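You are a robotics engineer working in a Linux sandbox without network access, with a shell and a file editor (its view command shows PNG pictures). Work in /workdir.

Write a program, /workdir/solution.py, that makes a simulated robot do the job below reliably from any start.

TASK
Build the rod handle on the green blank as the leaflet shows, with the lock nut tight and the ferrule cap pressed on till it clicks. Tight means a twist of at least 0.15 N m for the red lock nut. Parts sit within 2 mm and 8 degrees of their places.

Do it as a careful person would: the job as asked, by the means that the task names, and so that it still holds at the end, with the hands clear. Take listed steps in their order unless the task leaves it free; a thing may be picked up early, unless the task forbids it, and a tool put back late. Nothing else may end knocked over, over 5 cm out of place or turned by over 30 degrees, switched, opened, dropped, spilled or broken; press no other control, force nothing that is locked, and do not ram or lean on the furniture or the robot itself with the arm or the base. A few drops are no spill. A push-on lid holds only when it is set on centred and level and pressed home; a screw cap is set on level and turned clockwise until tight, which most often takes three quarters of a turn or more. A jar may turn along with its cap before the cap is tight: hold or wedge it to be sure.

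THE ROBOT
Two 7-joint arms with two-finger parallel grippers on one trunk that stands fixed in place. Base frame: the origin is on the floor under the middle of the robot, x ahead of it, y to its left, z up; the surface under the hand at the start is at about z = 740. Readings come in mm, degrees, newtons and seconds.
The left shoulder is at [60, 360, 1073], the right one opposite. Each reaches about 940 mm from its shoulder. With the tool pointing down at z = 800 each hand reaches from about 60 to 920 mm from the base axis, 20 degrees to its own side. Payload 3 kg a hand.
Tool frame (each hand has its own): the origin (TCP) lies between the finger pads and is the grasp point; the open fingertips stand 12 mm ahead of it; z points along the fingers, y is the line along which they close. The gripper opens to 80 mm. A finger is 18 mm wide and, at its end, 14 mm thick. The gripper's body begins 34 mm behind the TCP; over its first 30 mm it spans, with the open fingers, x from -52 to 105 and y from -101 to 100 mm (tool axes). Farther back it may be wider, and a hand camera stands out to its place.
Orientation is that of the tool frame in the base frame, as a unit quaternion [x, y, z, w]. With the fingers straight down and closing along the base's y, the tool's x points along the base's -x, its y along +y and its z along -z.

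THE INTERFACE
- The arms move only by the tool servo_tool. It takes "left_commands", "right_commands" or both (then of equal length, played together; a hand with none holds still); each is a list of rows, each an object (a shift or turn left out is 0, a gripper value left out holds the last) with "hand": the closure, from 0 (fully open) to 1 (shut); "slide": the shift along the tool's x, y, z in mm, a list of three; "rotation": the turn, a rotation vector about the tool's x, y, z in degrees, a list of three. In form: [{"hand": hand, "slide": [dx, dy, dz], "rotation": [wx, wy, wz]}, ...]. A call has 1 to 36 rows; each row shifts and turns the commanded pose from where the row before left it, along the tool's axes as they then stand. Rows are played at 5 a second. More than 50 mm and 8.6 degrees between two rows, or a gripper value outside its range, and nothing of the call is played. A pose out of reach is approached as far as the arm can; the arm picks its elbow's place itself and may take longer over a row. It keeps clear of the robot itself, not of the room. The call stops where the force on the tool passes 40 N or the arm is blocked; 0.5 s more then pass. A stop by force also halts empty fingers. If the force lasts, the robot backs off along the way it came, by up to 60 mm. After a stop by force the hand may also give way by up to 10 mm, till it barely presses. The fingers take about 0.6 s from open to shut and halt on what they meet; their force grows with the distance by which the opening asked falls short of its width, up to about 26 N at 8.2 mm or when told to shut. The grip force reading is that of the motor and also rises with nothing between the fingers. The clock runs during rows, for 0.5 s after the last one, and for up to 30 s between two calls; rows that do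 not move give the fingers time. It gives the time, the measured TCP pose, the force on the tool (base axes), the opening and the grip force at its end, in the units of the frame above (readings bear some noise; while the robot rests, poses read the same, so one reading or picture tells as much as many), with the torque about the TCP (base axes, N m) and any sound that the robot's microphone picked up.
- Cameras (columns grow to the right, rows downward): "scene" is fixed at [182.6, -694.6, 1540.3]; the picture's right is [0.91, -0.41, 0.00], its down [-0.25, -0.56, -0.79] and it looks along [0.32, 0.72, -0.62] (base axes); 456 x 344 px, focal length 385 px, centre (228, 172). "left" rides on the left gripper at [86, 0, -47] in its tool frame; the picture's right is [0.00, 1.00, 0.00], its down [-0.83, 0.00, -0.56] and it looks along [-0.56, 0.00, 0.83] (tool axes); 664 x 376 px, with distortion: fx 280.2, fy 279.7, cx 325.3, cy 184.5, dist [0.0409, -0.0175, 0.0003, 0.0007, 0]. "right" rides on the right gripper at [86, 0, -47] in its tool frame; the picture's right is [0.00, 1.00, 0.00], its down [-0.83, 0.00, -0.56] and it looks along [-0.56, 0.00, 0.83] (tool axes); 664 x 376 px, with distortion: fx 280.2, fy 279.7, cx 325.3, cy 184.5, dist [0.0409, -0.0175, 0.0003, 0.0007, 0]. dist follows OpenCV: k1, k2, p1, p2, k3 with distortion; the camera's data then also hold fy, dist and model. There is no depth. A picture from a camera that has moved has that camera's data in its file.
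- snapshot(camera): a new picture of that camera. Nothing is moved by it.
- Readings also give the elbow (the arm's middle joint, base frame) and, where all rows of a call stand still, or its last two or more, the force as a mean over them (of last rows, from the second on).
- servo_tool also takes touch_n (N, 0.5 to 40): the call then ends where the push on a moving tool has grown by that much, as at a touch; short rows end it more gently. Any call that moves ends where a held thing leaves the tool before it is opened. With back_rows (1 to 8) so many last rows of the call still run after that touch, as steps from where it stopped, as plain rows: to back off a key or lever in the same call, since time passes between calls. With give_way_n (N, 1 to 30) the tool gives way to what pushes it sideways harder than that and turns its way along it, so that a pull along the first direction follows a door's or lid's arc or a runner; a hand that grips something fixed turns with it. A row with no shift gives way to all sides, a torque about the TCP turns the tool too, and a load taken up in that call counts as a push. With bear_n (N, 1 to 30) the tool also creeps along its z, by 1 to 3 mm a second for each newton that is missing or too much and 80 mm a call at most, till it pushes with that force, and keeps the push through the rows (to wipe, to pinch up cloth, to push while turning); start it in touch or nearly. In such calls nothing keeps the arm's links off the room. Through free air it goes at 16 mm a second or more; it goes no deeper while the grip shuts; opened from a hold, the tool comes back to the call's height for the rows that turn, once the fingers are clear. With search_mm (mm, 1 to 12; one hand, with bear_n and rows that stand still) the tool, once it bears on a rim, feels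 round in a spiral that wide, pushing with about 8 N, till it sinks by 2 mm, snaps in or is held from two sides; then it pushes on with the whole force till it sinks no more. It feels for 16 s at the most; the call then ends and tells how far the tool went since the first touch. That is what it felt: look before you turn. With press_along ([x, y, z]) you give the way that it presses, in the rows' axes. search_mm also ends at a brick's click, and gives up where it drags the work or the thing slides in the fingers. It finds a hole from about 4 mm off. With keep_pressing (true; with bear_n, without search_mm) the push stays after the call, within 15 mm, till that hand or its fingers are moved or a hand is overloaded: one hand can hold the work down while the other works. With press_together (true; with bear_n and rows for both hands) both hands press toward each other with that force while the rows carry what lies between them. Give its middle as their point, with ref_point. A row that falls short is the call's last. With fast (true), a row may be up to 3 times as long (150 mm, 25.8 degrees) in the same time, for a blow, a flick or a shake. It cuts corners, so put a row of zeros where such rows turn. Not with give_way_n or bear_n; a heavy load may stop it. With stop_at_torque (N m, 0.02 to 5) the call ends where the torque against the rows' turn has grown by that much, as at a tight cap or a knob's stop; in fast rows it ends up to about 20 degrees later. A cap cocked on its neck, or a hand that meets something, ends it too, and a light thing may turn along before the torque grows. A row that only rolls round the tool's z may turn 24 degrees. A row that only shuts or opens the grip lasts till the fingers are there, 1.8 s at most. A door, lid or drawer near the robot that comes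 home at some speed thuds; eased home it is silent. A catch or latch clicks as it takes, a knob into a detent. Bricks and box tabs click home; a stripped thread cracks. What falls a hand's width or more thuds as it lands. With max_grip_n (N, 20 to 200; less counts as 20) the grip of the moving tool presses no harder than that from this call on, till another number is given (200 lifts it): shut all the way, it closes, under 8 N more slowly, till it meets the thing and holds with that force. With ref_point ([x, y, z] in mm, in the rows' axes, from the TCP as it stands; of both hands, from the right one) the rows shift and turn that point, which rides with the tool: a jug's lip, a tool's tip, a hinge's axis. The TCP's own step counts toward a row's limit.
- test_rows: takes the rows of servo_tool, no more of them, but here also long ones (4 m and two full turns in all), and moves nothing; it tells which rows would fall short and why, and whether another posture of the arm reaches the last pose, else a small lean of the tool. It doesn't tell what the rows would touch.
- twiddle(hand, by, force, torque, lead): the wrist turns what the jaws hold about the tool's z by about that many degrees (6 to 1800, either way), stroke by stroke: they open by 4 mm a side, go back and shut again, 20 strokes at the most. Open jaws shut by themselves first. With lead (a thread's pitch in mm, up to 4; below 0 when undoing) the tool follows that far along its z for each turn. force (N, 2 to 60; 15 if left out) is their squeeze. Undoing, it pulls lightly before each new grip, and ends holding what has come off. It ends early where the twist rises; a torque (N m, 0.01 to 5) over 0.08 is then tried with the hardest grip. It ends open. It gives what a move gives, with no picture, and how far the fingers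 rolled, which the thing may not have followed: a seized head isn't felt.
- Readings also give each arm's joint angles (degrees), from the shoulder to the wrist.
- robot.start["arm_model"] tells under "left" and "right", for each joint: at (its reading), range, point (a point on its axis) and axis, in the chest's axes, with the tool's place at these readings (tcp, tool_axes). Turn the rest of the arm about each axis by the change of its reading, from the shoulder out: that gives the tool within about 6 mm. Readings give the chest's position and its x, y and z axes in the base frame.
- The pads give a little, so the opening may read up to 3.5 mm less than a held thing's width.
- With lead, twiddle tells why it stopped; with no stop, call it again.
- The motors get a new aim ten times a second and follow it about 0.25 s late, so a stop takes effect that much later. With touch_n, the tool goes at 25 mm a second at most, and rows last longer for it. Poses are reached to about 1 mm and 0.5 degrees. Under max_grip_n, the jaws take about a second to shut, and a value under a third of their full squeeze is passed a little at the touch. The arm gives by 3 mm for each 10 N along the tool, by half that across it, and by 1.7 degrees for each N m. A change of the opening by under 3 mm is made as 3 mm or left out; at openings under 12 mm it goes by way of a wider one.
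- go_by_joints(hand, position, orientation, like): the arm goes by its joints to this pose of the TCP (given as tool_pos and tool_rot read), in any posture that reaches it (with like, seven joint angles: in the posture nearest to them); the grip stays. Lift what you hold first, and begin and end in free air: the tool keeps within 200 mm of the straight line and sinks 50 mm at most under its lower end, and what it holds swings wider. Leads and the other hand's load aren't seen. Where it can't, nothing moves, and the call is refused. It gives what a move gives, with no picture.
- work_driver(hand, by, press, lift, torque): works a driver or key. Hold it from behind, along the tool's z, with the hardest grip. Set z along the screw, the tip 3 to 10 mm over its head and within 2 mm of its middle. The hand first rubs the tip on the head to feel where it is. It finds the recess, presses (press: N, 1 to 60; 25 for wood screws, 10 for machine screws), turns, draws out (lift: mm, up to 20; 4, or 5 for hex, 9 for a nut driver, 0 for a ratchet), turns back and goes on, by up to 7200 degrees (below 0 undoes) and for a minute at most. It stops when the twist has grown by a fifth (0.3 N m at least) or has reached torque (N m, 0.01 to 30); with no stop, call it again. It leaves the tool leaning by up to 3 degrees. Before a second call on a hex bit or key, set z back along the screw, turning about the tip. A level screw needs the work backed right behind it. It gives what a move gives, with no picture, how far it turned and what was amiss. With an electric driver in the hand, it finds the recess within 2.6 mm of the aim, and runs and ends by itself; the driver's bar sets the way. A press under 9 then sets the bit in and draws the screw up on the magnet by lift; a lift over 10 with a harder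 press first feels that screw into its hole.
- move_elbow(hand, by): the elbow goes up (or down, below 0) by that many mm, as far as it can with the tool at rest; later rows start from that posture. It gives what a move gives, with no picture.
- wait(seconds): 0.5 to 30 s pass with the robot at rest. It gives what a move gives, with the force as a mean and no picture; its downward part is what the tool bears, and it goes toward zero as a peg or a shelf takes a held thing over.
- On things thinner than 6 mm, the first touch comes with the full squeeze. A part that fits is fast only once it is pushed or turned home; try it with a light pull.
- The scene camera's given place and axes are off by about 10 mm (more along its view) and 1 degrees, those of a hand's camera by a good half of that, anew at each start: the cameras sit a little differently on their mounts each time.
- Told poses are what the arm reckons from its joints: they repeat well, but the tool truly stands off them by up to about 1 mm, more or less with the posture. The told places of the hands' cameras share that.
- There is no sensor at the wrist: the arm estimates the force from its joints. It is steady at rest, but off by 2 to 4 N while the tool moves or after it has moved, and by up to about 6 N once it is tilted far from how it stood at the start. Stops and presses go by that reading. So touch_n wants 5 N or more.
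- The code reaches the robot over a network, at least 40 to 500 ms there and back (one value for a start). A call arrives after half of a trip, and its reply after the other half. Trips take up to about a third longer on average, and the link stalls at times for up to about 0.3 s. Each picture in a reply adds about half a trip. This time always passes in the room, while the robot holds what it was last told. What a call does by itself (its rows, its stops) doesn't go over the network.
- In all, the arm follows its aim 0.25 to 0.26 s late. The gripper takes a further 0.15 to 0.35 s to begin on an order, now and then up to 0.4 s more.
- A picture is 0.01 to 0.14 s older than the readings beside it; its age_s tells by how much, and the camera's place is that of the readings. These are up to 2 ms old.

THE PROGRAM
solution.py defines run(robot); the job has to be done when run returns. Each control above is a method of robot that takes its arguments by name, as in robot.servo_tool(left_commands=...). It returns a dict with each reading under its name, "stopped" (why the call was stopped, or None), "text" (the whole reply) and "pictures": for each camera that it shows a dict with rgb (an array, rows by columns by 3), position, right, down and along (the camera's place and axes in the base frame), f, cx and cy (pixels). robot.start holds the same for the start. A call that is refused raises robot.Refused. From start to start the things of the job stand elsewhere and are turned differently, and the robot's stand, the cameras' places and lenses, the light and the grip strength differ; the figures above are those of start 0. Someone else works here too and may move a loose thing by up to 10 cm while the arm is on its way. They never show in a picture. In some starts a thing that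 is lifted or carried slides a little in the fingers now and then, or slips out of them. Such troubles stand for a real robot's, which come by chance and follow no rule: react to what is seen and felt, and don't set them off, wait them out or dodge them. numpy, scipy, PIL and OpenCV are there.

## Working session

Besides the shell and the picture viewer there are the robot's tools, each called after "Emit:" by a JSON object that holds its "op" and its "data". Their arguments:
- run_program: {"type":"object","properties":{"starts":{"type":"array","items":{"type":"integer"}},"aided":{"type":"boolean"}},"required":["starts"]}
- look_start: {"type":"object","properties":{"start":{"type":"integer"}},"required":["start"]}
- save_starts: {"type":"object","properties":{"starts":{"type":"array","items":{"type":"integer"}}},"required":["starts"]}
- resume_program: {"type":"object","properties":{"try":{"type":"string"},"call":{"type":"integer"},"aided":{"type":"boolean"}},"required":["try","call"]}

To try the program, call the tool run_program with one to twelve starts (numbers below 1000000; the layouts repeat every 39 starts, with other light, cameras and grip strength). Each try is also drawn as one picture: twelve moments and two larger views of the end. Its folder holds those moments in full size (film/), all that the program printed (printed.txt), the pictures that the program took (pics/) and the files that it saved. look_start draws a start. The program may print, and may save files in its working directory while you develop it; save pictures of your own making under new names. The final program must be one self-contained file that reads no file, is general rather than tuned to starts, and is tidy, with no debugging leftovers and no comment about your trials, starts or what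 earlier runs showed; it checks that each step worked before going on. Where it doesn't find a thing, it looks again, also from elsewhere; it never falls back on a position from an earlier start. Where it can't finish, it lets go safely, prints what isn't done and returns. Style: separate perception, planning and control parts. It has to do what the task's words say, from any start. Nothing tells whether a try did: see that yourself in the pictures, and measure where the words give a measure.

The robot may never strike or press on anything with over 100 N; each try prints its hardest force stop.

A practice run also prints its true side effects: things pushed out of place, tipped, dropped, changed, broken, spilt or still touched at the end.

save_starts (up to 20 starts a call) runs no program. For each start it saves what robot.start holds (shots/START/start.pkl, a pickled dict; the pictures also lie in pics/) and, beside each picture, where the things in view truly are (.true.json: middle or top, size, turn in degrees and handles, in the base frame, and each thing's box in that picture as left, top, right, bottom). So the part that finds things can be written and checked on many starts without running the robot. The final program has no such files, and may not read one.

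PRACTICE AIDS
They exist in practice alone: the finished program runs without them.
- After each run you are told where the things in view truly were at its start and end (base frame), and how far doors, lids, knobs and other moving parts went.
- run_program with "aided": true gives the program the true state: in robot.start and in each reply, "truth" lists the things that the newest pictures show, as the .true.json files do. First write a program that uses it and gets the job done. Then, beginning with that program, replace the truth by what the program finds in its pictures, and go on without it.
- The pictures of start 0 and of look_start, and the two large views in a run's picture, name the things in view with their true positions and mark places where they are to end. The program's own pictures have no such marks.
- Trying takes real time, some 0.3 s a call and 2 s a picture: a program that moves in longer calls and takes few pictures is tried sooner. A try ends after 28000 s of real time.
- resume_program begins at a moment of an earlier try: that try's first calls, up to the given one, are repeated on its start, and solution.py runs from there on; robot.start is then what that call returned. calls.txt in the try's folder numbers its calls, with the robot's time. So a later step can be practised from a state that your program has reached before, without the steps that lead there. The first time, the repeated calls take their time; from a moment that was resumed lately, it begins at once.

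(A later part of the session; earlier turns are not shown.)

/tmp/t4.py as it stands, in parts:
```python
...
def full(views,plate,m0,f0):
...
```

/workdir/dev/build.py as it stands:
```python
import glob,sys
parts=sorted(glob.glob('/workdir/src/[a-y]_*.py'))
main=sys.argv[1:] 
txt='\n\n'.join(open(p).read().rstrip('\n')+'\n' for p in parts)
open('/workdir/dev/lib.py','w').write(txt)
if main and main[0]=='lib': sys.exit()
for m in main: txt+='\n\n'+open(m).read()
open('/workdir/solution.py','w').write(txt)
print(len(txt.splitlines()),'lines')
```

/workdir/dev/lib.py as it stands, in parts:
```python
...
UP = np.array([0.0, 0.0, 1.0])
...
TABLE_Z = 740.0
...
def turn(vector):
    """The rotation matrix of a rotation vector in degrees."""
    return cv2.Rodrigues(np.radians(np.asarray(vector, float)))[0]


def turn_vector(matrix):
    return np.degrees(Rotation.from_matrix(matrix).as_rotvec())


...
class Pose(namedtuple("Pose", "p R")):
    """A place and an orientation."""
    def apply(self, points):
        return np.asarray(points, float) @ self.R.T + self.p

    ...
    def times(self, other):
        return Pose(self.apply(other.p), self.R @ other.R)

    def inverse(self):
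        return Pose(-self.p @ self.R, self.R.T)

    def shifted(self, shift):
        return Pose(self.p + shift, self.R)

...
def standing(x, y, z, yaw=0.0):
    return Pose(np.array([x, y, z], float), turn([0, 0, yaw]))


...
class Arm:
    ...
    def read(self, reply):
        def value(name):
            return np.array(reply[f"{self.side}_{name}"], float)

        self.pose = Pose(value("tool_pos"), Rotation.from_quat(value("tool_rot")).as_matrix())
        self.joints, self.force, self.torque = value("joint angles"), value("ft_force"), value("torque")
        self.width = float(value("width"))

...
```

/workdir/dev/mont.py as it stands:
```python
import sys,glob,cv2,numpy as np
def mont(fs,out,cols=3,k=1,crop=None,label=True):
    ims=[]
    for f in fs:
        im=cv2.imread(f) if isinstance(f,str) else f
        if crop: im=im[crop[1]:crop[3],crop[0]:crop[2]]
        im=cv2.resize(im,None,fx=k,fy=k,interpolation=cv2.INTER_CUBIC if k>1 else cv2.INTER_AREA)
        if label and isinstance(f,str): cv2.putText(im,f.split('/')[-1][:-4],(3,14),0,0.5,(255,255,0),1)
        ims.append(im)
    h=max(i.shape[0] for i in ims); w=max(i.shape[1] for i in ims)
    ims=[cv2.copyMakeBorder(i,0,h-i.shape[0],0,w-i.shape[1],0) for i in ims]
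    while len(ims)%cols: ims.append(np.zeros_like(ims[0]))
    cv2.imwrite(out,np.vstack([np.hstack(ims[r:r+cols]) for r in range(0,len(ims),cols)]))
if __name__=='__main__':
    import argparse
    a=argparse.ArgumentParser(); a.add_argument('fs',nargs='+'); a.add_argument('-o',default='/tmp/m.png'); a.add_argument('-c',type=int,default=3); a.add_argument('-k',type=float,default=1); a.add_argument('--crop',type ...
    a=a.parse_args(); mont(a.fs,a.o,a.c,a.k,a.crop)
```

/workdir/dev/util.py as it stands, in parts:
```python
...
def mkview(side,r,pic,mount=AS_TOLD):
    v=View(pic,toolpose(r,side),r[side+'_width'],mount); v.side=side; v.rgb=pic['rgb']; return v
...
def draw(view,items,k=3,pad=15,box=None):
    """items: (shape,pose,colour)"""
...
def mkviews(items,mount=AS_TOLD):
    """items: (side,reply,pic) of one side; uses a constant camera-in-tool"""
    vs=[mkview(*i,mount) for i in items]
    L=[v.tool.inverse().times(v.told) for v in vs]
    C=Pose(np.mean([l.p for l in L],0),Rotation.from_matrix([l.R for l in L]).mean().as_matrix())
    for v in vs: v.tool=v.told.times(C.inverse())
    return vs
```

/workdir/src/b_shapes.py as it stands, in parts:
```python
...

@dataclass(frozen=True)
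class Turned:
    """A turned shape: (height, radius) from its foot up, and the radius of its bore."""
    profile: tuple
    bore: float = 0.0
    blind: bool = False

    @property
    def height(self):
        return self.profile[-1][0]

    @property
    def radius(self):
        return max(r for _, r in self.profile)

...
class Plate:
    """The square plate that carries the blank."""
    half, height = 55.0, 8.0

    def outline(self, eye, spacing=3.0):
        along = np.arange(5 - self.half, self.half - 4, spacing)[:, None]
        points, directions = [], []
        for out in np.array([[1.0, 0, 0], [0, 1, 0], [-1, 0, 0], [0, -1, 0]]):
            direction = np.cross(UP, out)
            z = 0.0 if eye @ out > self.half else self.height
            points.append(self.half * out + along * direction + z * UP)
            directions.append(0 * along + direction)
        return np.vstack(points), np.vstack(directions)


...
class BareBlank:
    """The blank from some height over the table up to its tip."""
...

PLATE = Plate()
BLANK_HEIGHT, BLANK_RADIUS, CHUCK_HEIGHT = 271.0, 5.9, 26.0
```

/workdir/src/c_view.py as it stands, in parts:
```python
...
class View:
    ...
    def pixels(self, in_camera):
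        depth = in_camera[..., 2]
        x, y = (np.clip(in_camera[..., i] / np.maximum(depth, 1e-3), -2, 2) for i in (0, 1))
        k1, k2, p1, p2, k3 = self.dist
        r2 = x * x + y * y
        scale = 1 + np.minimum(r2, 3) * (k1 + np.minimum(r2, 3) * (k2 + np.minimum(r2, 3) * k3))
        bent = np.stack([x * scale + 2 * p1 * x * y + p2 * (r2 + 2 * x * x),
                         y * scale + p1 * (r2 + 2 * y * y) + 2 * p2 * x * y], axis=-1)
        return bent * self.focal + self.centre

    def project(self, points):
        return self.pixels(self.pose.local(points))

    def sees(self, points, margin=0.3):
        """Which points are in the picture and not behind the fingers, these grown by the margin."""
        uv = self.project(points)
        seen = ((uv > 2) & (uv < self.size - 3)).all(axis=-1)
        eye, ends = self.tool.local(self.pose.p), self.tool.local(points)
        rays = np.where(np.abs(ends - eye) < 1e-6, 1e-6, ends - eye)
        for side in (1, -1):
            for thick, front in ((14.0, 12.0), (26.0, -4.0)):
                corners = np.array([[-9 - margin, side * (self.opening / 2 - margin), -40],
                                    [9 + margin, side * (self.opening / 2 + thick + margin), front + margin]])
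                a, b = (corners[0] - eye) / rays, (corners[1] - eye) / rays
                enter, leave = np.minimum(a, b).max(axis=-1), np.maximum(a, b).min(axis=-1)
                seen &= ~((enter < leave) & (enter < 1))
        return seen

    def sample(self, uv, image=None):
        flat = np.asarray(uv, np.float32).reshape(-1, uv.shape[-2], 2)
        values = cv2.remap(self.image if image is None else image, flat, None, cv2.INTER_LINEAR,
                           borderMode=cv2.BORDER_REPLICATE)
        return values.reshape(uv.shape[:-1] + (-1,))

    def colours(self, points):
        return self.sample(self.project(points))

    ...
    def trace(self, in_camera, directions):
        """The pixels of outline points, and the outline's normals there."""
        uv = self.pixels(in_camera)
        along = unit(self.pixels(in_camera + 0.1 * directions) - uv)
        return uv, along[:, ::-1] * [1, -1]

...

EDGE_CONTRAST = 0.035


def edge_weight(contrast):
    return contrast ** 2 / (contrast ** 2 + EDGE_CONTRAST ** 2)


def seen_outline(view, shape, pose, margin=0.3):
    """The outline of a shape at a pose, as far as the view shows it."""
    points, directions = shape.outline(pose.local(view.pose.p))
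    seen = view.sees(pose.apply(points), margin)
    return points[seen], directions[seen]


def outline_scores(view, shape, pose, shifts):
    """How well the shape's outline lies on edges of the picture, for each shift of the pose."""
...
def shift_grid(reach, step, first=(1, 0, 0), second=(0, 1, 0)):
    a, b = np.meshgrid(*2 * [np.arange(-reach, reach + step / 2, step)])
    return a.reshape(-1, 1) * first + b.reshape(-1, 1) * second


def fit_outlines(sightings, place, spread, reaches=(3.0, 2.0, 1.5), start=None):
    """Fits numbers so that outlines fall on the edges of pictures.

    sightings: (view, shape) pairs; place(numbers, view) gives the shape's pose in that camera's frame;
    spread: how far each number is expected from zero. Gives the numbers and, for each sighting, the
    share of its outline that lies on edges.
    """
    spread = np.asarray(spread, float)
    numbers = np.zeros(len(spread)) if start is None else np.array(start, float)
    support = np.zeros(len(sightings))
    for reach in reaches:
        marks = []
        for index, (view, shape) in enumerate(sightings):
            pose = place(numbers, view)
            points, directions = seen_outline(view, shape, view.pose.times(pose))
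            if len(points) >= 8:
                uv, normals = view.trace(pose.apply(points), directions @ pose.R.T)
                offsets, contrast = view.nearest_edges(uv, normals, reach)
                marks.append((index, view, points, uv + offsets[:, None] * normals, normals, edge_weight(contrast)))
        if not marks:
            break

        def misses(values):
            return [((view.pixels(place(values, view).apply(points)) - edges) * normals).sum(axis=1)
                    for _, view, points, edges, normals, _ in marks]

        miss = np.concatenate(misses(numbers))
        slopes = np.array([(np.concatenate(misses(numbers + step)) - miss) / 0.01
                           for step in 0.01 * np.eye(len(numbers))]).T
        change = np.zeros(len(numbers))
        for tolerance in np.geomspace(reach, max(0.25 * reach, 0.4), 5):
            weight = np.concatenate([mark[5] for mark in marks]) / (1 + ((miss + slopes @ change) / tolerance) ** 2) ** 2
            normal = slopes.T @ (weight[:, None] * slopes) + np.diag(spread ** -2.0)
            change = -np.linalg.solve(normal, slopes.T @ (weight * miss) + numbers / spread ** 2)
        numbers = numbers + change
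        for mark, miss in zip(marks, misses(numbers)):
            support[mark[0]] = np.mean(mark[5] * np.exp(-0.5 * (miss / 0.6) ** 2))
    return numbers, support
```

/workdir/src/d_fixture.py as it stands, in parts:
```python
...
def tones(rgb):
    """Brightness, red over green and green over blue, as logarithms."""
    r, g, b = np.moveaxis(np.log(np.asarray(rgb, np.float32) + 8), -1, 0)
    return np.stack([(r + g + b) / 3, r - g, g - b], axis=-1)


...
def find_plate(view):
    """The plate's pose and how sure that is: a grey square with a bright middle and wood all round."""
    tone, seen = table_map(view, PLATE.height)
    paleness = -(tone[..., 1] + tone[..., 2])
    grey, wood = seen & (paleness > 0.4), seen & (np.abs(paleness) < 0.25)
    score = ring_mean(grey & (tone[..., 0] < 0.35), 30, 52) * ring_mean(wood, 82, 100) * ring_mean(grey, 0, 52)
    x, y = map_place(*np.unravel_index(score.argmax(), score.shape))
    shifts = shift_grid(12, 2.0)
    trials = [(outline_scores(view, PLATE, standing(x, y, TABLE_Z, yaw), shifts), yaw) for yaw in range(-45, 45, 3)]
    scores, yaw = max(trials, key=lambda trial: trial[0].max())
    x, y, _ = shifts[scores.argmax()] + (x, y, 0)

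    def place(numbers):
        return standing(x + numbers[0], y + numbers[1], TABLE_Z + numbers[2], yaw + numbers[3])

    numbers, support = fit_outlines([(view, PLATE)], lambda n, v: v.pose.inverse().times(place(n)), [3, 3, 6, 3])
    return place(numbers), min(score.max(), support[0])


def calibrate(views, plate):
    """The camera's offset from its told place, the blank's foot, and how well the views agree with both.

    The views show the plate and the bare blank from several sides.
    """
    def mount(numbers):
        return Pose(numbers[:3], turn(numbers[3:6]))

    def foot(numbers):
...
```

```bash
cd /workdir && python3 - <<'E'
s=open('src/b_shapes.py').read()
s=s.replace("half, height = 55.0, 8.0","half, height = 54.8, 8.0").replace("271.0, 5.9, 26.0","271.0, 5.85, 26.0")
s=s.replace('''PLATE = Plate()''','''@dataclass(frozen=True)
class Pads:
    """The dark finger pads' front and back edges on the camera's side, in the tool's frame."""
    opening: float

    def outline(self, eye=None):
        front = np.c_[np.full(14, 8.8), np.linspace(2, 7.5, 14), np.full(14, 9.0)]
        back = np.c_[np.full(18, 8.8), np.full(18, 9.45), np.linspace(-6, 6, 18)]
        points = np.vstack([front, back]) + [0, self.opening / 2, 0]
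        directions = np.repeat([[0, 1.0, 0], [0, 0, -1.0]], [14, 18], axis=0)
        return np.vstack([points, points * [1, -1, 1]]), np.vstack([directions, directions * [1, 1, -1]])


PLATE = Plate()''')
open('src/b_shapes.py','w').write(s)
s=open('src/c_view.py').read()
s=s.replace("for thick, front in ((14.0, 12.0), (26.0, -4.0)):","for thick, front in ((15.0, 9.0), (28.0, -8.0)):")
s=s.replace("""    seen = view.sees(pose.apply(points), margin)
    return points[seen], directions[seen]""","""    seen = view.sees(pose.apply(points), None if isinstance(shape, Pads) else margin)
    return points[seen], directions[seen]""")
s=s.replace("""axis=-1)
        eye, ends =""","""axis=-1)
        if margin is None:
            return seen
        eye, ends =""")
s=s.replace("place(numbers, view) gives","place(numbers, view, shape) gives").replace("pose = place(numbers, view)","pose = place(numbers, view, shape)")
s=s.replace("marks.append((index, view, points, uv + offsets[:, None] * normals, normals, edge_weight(contrast)))","marks.append(Marks(index, points, uv + offsets[:, None] * normals, normals, edge_weight(contrast)))")
s=s.replace("""            return [((view.pixels(place(values, view).apply(points)) - edges) * normals).sum(axis=1)
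                    for _, view, points, edges, normals, _ in marks]""","""            return [((sightings[m.index][0].pixels(place(values, *sightings[m.index]).apply(m.points)) - m.edges)
                     * m.normals).sum(axis=1) for m in marks]""")
s=s.replace("weight = np.concatenate([mark[5] for mark in marks]) /","weight = np.concatenate([m.weight for m in marks]) /")
s=s.replace("""        for mark, miss in zip(marks, misses(numbers)):
            support[mark[0]] = np.mean(mark[5] *""","""        for m, miss in zip(marks, misses(numbers)):
            support[m.index] = np.mean(m.weight *""")
s=s.replace("EDGE_CONTRAST = 0.035\n",'EDGE_CONTRAST = 0.035\nMarks = namedtuple("Marks", "index points edges normals weight")\n')
open('src/c_view.py','w').write(s)
s=open('src/d_fixture.py').read()
s=s.replace("lambda n, v: v.pose.inverse()","lambda n, v, _: v.pose.inverse()")
s=s[:s.index("def calibrate")]+'''def shift_by_pads(views):
    """Roughly how far the camera sits off its told place, from where the dark pads show."""
    shifts = (shift_grid(14, 1.0) + np.arange(-14, 15, 2.0)[:, None, None] * UP).reshape(-1, 3)
    scores = np.zeros(len(shifts))
    for view in views:
        points, directions = (values[::3] for values in Pads(view.opening).outline())
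        tool = view.told.inverse().times(view.tool)
        _, outward = view.trace(tool.apply(points), directions @ tool.R.T)
        uv = view.pixels(tool.apply(points) - shifts[:, None])
        outside, inside = (tones(view.sample(uv + step * outward))[..., 0] for step in (2.5, -2.5))
        scores += np.minimum(outside - inside, 0.8).mean(axis=1)
    return shifts[scores.argmax()]


def calibrate(views, plate):
    """The camera's offset from its told place, the blank's foot, and how well the views agree with both.

    The views show the pads, the plate and the bare blank from several sides.
    """
    def mount(numbers):
        return Pose(numbers[:3], turn(numbers[3:6]))

    def foot(numbers):
        return Pose(plate.p * [1, 1, 0] + [numbers[6], numbers[7], TABLE_Z], plate.R @ turn([0, 0, numbers[8]]))

    def place(numbers, view, shape):
        return view.told.times(mount(numbers)).inverse().times(view.tool if isinstance(shape, Pads) else foot(numbers))

    def adopt(numbers):
        for view in views:
            view.pose = view.told.times(mount(numbers))

    spread = np.array([6, 6, 6, 0.7, 0.7, 0.7, 10, 10, 2.0])
    rough = np.r_[shift_by_pads(views), np.zeros(6)]
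    adopt(rough)
    marks = []
    for view in views:
        pads = Pads(view.opening)
        marks += [(view, pads, point, view.project(view.tool.apply(point))) for point in pads.outline()[0][[0, -1]]]
        for shape, point, step in ((PLATE, PLATE.height * UP, 1.0), (BareBlank(150.0), BLANK_HEIGHT * UP, 0.6)):
            if view.sees(foot(rough).apply(point)):
                shifts = shift_grid(20, step)
                shift = shifts[outline_scores(view, shape, foot(rough), shifts).argmax()]
                marks.append((view, shape, point, view.project(foot(rough).apply(point) + shift)))

    def misses(numbers):
        return np.concatenate([view.pixels(place(numbers, view, shape).apply(point)) - uv
                               for view, shape, point, uv in marks] + [numbers / spread])

    numbers = least_squares(misses, rough, loss="soft_l1").x
    sightings = [(view, shape) for view in views for shape in (Pads(view.opening), PLATE, BareBlank(CHUCK_HEIGHT + 10))]
    for reaches in ((6.0, 4.0, 3.0), (2.0, 1.5)):
        adopt(numbers)
        numbers, support = fit_outlines(sightings, place, spread, reaches, start=numbers)
    adopt(numbers)
    return mount(numbers), foot(numbers), support.reshape(-1, 3)
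'''
open('src/d_fixture.py','w').write(s)
E
python3 dev/build.py lib; cat > /tmp/t3.py <<'E'
from util import *
D=pickle.load(open('/workdir/dev/refcal.pkl','rb')); out={}
for run,s in ((13,0),(13,1),(14,2),(14,3),(14,4),(14,5),(14,8),(14,11)):
    st,shots,log=pickle.load(open(f'/workdir/runs/0{run}_start{s}/survey.pkl','rb'))
    plate,_=max((find_plate(mkview(side,r,pic)) for tag,side,r,pic in shots if tag=='survey'),key=lambda a:a[1])
    for sd in('left','right'):
        views=mkviews([(side,r,pic) for tag,side,r,pic in shots if side==sd])
        m,f,sup=calibrate(views,plate); ref=np.r_[m.p,turn_vector(m.R),f.p[:2]]; out[s,sd]=(m,f)
        line=f'{s} {sd[0]} {ref} {sup[2:].mean(0)}'
        for sub in (views[:5],views[2:5]):
            t=time.time(); m,f,sup=calibrate(sub,plate); line+=f' | {(np.r_[m.p,turn_vector(m.R),f.p[:2]]-ref).round(1)}'
        print(line)
pickle.dump(out,open('/workdir/dev/cal.pkl','wb'))
E
dev/py /tmp/t3.py | sed 's/  */ /g'
```

```text
0 l [ 3.46 -5.75 2.98 -0.43 0.37 -0.41 615.5 19.67] [0.9 0.58 0.67] | [0. 0. 0. 0. 0. 0. 0. 0.] | [-0.6 0. -0. 0. 0.2 -0.2 -0. 0. ]
0 r [ -8.25 -0.68 3.03 -0.14 0.2 -0.19 614.5 19.74] [0.85 0.56 0.69] | [0. 0. 0. 0. 0. 0. 0. 0.] | [ 0.4 0.2 -0.2 0.1 -0.2 0.2 0. -0. ]
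1 l [ 2.19 -4.15 0.79 0.2 0.22 -0.71 615.86 -180.13] [0.9 0.64 0.6 ] | [0. 0. 0. 0. 0. 0. 0. 0.] | [-0. -0.1 0. -0.1 -0. -0.1 -0.2 -0.2]
1 r [ 3.93 -3.43 0.97 0.27 -0.15 0.69 615.35 -180.58] [0.91 0.65 0.53] | [0. 0. 0. 0. 0. 0. 0. 0.] | [-4.4 -0.7 0.9 -0. 1.3 -1.8 0.2 -0.8]
2 l [ 1.03 0.69 -8.18 -0.11 0.19 0.7 664.47 -29.7 ] [0.86 0.53 0.63] | [ 0.1 -0.1 0. -0.1 -0. 0.1 0.1 0.3] | [-0.8 -0.1 0. -0. 0.3 -0.3 0. 0.2]
2 r [ -2.01 3.13 -8. 0.45 0.13 0.37 665.17 -30.21] [0.85 0.56 0.7 ] | [ 0.2 0.2 -0.2 0.1 -0.1 0.1 -0. 0.2] | [-0.4 0.1 -0. 0.1 0.1 -0.2 0.2 0.1]
3 l [ -0.43 4.81 2.22 -0.08 0.02 0.4 715.59 120.4 ] [0.89 0.58 0.72] | [-0. 0. -0. 0. 0. 0. 0. 0.1] | [-0.3 -0.1 -0. -0.1 0.1 -0.1 0.1 0.1]
3 r [ 2.81 2.05 -19.33 -0.34 -0.08 0.58 716.1 120.16] [0.93 0.55 0.78] | [-3.1 2. 4.3 0.4 0.4 -0. -0.1 -1.7] | [-12.1 7.9 16.4 1.9 1.9 -0.1 0.2 -5. ]
4 l [ 5.39 -0.42 -3.1 -0.27 -0.19 -0.15 665.05 -130.08] [0.88 0.57 0.68] | [-0. 0. -0.1 0. -0. -0. -0. 0. ] | [ 0.1 0.1 -0.1 0.1 -0. 0. -0. -0. ]
4 r [ -1.92 3.57 -6.62 0.17 -0.85 0.07 663.95 -130.24] [0.91 0.69 0.73] | [ 0. -0.1 0. -0. -0. -0. 0.2 -0.1] | [ 0.2 0. -0.1 0. -0.1 0.1 -0. -0.1]
5 l [ -4.63 -3.91 0.35 0.36 0.23 0.66 664.49 70.89] [0.9 0.64 0.73] | [ 0. -0. -0. -0. 0. 0. 0.1 -0. ] | [-0.2 -0. 0. -0. 0.1 -0.1 0. -0. ]
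5 r [ -0.17 -6.38 -2.61 0.23 0.09 0.04 664.98 71.04] [0.95 0.54 0.77] | [ 0. -0.1 0. -0.1 0. 0. 0.2 0.1] | [ 0.1 -0. -0.1 0. -0. 0. 0.1 0.1]
8 l [ 0.22 1.77 5.58 -0.73 0.27 0.14 615.67 70.08] [0.91 0.45 0.67] | [-0.2 0. -0.1 0. 0.1 -0. 0.1 0.2] | [-0.4 -0. -0. -0. 0.2 -0.1 0. 0.2]
8 r [ -3.88 -3.3 2.13 -0.21 -0.09 0.37 615.71 70.39] [0.92 0.57 0.79] | [ 0.1 0. -0.1 0. -0.1 0. 0. -0.1] | [-0.1 0.1 -0.1 0.1 0. -0. -0.1 -0.1]
11 l [ 2.05 -1.92 0.86 0.23 0.59 0.25 664.04 -229.16] [0.9 0.67 0.81] | [ 0. 0.1 -0. 0. -0. -0. -0. -0.3] | [-0.4 -0. -0. 0. 0.1 -0.2 0.1 -0.1]
11 r [ -0.19 -8.1 -3.77 -0.11 0.26 -0.11 665.26 -229.79] [0.95 0.51 0.62] | [-0.1 -0.1 0.1 -0.1 0. 0. 0.3 0.1] | [ 4.4 -0.4 1.1 0. -1.3 1.8 -0.2 0.7]
```

```bash
cd /workdir
sed -i 's/shifts = (shift_grid(14, 1.0) + np.arange(-14, 15, 2.0)\[:, None, None\] \* UP)/shifts = (shift_grid(20, 1.25) + np.arange(-30, 31, 2.5)[:, None, None] * UP)/; s/spread = np.array(\[6, 6, 6, 0.7/spread = np.array([8, 8, 12, 0.7/' src/d_fixture.py; python3 dev/build.py lib; dev/py /tmp/t3.py | sed 's/  */ /g' | grep '^3 r'
python3 - <<'E'
import cv2,numpy as np,sys
sys.path.insert(0,'/workdir/dev')
from mont import mont
L=[('006','106_left',250,270,376),('006','120_right',285,170,376),('006','134_right',290,260,376),('006','151_right',290,260,376),('010','569_left',250,245,376),('010','582_right',290,260,376),('010','596_right',290,250,376)]
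ims=[]
for r,n,x,y0,y1 in L:
    im=cv2.imread(f'/workdir/runs/{r}_start0/pics/{n}.png')[y0:y1,x:x+130]; im=(255*(im/255.)**0.6).astype(np.uint8); ims.append(cv2.resize(im,None,fx=3.5,fy=3.5,interpolation=cv2.INTER_CUBIC))
a=[ims[0],ims[2],ims[3],ims[5],ims[4],ims[6]]
mont(a,'/tmp/a.png',3,label=False); A=cv2.imread('/tmp/a.png'); mont([A,ims[1]],'/tmp/m.png',2,label=False)
M=cv2.imread('/tmp/m.png'); cv2.imwrite('/tmp/m.png',M[:,:A.shape[1]+460])
E
```

```text
3 r [ 2.81 2.04 -19.34 -0.34 -0.08 0.58 716.1 120.16] [0.93 0.55 0.78] | [ 0.1 0.1 -0.1 0. -0. 0. -0.1 0.1] | [-0.1 -0. -0.1 0. 0.1 -0. -0.2 0.2]
```

View /tmp/m.png

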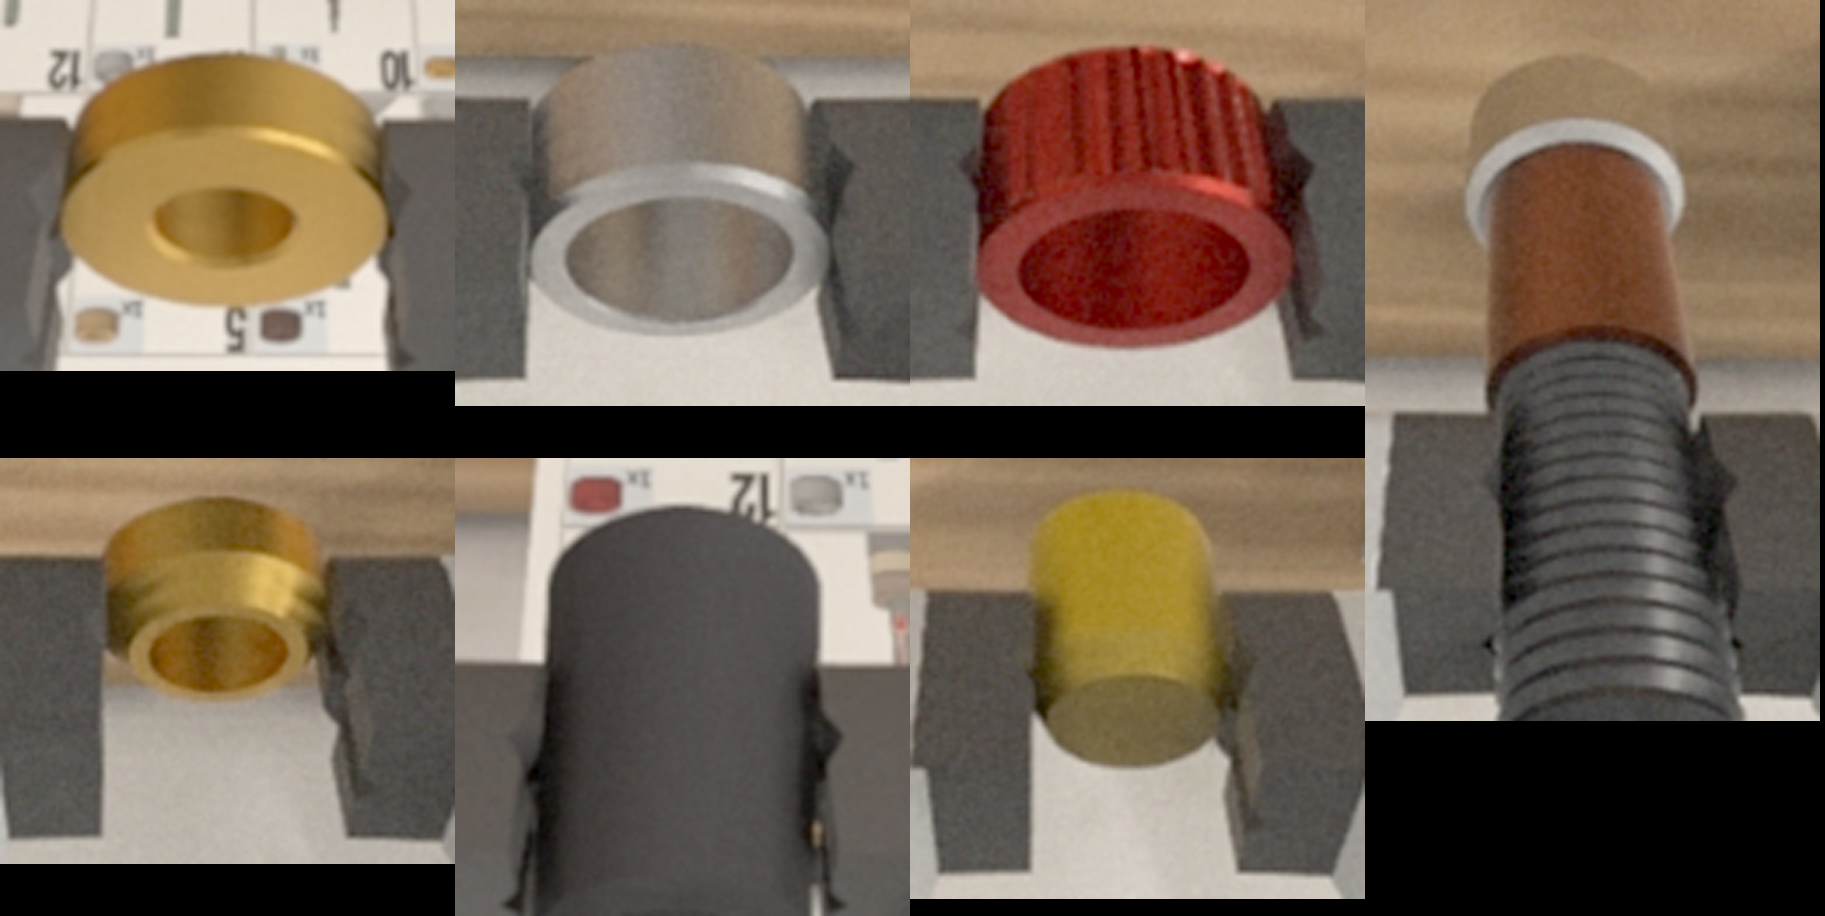

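```bash
cd /workdir && cat >> dev/util.py <<'E'
NAMES={'rubber butt ring':'butt','pale cork ring':'pale','dark cork ring':'dark','gold trim ring':'trim','reel seat':'seat','sliding hood':'hood','tapered fore grip':'grip','winding check':'check','red lock nut':'nut','yellow ferrule cap':'cap'}
def calibrated(run,s):
    st,shots,log=pickle.load(open(f'/workdir/runs/0{run}_start{s}/survey.pkl','rb')); C=pickle.load(open('/workdir/dev/cal.pkl','rb')); out=[]
    for sd in('left','right'):
        vs=mkviews([(side,r,pic) for tag,side,r,pic in shots if side==sd],C[s,sd][0]); out.append(vs)
    return out,C[s,'left'][1],st
def true_parts(s):
    T={}
    for cam in('scene','left','right'):
        for t in json.load(open(f'/workdir/shots/{s%39}/pics/000_{cam}.true.json'))['things']:
            if t['name'] in NAMES: T[tuple(t['centre'])]=NAMES[t['name']]
    return [(k,np.array(c[:2])) for c,k in T.items()]
CALRUNS=((13,0),(13,1),(14,2),(14,3),(14,4),(14,5),(14,8),(14,11))
E
cat > /tmp/t10.py <<'E'
from util import *
SH=dict(butt=Turned(((0,17),(18,17)),6.5),pale=Turned(((0,16),(12.7,16)),6.5),dark=Turned(((0,16),(12.7,16)),6.5),trim=Turned(((0,15),(8,15)),6.5),
 seat=Turned(((0,13.5),(12,13.5),(12.01,11.5),(42,11.5),(42.01,9.75),(74,9.75)),6.5),hood=Turned(((0,13.5),(13,13.5)),10.4),nut=Turned(((0,14),(13,14)),10.2),
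 grip=Turned(((0,14.5),(34,11)),6.5),check=Turned(((0,11),(4.5,11),(9,8.3)),6.5),cap=Turned(((0,9.5),(14,9.5),(18,7.8)),6.2,True))
from collections import defaultdict
S=defaultdict(list); ims=defaultdict(list)
for run,s in CALRUNS:
    vv,foot,st=calibrated(run,s); T=true_parts(s)
    if len(T)!=14: print(s,len(T))
    for vs in vv:
        for i,v in enumerate(vs[:5]):
            for k,xy in T:
                sh=SH[k]; P=standing(*xy,740)
                ring=np.array([[np.cos(a),np.sin(a),0] for a in np.linspace(0,6.28,24,endpoint=False)])
                if not v.sees(P.apply(ring*25),5).all() or not v.sees(P.p+sh.height*UP,5): continue
                e=v.pose.p-P.p
                if np.hypot(*e[:2])>e[2]*1.1: continue
                # hidden by blank?
                tt=np.linspace(0,1,60)[:,None]; path=P.p+tt*e; 
                if ((np.linalg.norm(path[:,:2]-foot.p[:2],axis=1)<22)&(path[:,2]<1020)).any(): continue
                n,sup=fit_outlines([(v,sh)],lambda n,v,_: v.pose.inverse().times(P.shifted([n[0],n[1],0])),[1.5,1.5],(2,1.5))
                P=P.shifted([*n,0]); rt=sh.profile[-1][1]; rm=(rt+sh.bore)/2 if not sh.blind else rt/2
                wood=np.median(tones(v.colours(P.apply(np.vstack([ring*r for r in (30,36,42,48)])))),0)
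                top=np.median(tones(v.colours(P.apply(ring*rm+sh.height*UP))),0)-wood
                hole=np.median(tones(v.colours(P.apply(ring*2+sh.height*UP))),0)-wood
                S[k].append(np.r_[top,hole,sup,n,np.linalg.norm(n)])
                if len(ims[k])<14 and np.random.rand()<0.35: 
                    c=v.project(P.p+sh.height/2*UP).astype(int); 
                    if (c>30).all() and (c<v.size-30).all(): ims[k].append(draw(v,[(sh,P,(255,255,0))] if len(ims[k])%3==0 else [(sh,P.shifted([0,0,900]),(0,0,0))],2,box=(*(c-30),*(c+30))))
for k,a in S.items():
    a=np.array(a); print(k,len(a),'\n  lo',np.percentile(a,3,0),'\n  md',np.median(a,0),'\n  hi',np.percentile(a,97,0))
mont([im for k in SH for im in (ims[k]+[ims[k][0]*0]*14)[:14]],'/tmp/m.png',14,label=False)
E
dev/py /tmp/t10.py
```

```text
butt 39 
  lo [-0.68 -0.23 -0.34 -2.54 -0.27 -0.35  0.49 -0.81 -0.72  0.24] 
  md [-0.63 -0.21 -0.32 -2.06 -0.2  -0.31  0.63  0.44  0.33  1.02] 
  hi [-0.56 -0.19 -0.28 -1.52 -0.1  -0.19  0.69  1.9   1.76  2.1 ]
pale 164 
  lo [ 0.13 -0.05  0.04 -1.94 -0.02  0.03  0.65 -1.34 -1.03  0.23] 
  md [ 0.23 -0.03  0.07 -1.5   0.1   0.21  0.73  0.18  0.24  0.95] 
  hi [ 0.31  0.    0.12 -0.63  0.22  0.49  0.84  1.73  1.61  1.98]
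dark 84 
  lo [-0.73  0.08 -0.09 -2.5  -0.03 -0.21  0.63 -1.1  -0.99  0.18] 
  md [-0.63  0.11 -0.06 -2.08  0.12 -0.06  0.83  0.21  0.24  1.  ] 
  hi [-0.53  0.14 -0.   -1.41  0.34  0.04  0.9   2.23  1.79  2.38]
trim 38 
  lo [-0.37 -0.23 -0.28 -1.72  0.05  0.01  0.64 -1.04 -0.69  0.25] 
  md [-0.02  0.04  0.54 -1.29  0.16  0.42  0.73  0.07  0.27  0.69] 
  hi [ 0.63  0.08  0.61 -0.66  0.37  1.06  0.81  1.6   1.53  1.85]
seat 33 
  lo [-0.63 -0.21 -0.31 -2.53 -0.31 -0.43  0.44 -0.79 -0.94  0.32] 
  md [-0.5  -0.12 -0.22 -2.11 -0.25 -0.38  0.51  0.06  0.23  0.78] 
  hi [-0.21 -0.09 -0.18 -1.35  0.02 -0.02  0.57  1.13  0.9   1.21]
grip 42 
  lo [-0.74 -0.2  -0.31 -2.49 -0.29 -0.39  0.57 -0.71 -1.52  0.35] 
  md [-0.64 -0.15 -0.26 -1.77 -0.23 -0.34  0.72  0.31  0.31  0.97] 
  hi [-0.53 -0.09 -0.16 -1.23 -0.18 -0.27  0.83  1.69  1.28  1.94]
check 40 
  lo [-0.36  0.03  0.3  -1.86  0.06  0.11  0.38 -0.83 -1.55  0.12] 
  md [-0.24  0.07  0.42 -1.31  0.22  0.59  0.49  0.3  -0.2   0.75] 
  hi [-0.06  0.09  0.54 -1.15  0.3   1.05  0.61  1.02  0.87  1.75]
nut 39 
  lo [-0.91  0.65 -0.12 -2.03 -0.09 -0.19  0.57 -1.55 -1.14  0.24] 
  md [-0.7   0.88 -0.04 -1.44  0.17 -0.09  0.71  0.27  0.05  0.89] 
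  hi [-0.34  1.1  -0.01 -0.85  1.22 -0.04  0.84  1.74  1.27  2.31]
cap 34 
  lo [ 0.01 -0.06  0.86 -0.01 -0.06  0.91  0.48 -1.22 -1.51  0.36] 
  md [ 0.08 -0.04  0.96  0.06 -0.04  1.02  0.57 -0.23  0.11  0.86] 
  hi [ 0.14 -0.03  1.07  0.12 -0.03  1.12  0.71  1.15  1.2   1.78]
hood 37 
  lo [ 0.07 -0.21 -0.3  -1.79 -0.05 -0.1   0.55 -0.9  -0.84  0.27] 
  md [ 0.31 -0.19 -0.28 -1.08 -0.01 -0.02  0.7   0.04  0.26  0.86] 
  hi [ 0.51 -0.17 -0.24 -0.71  0.04  0.07  0.78  1.43  1.25  1.49]
```

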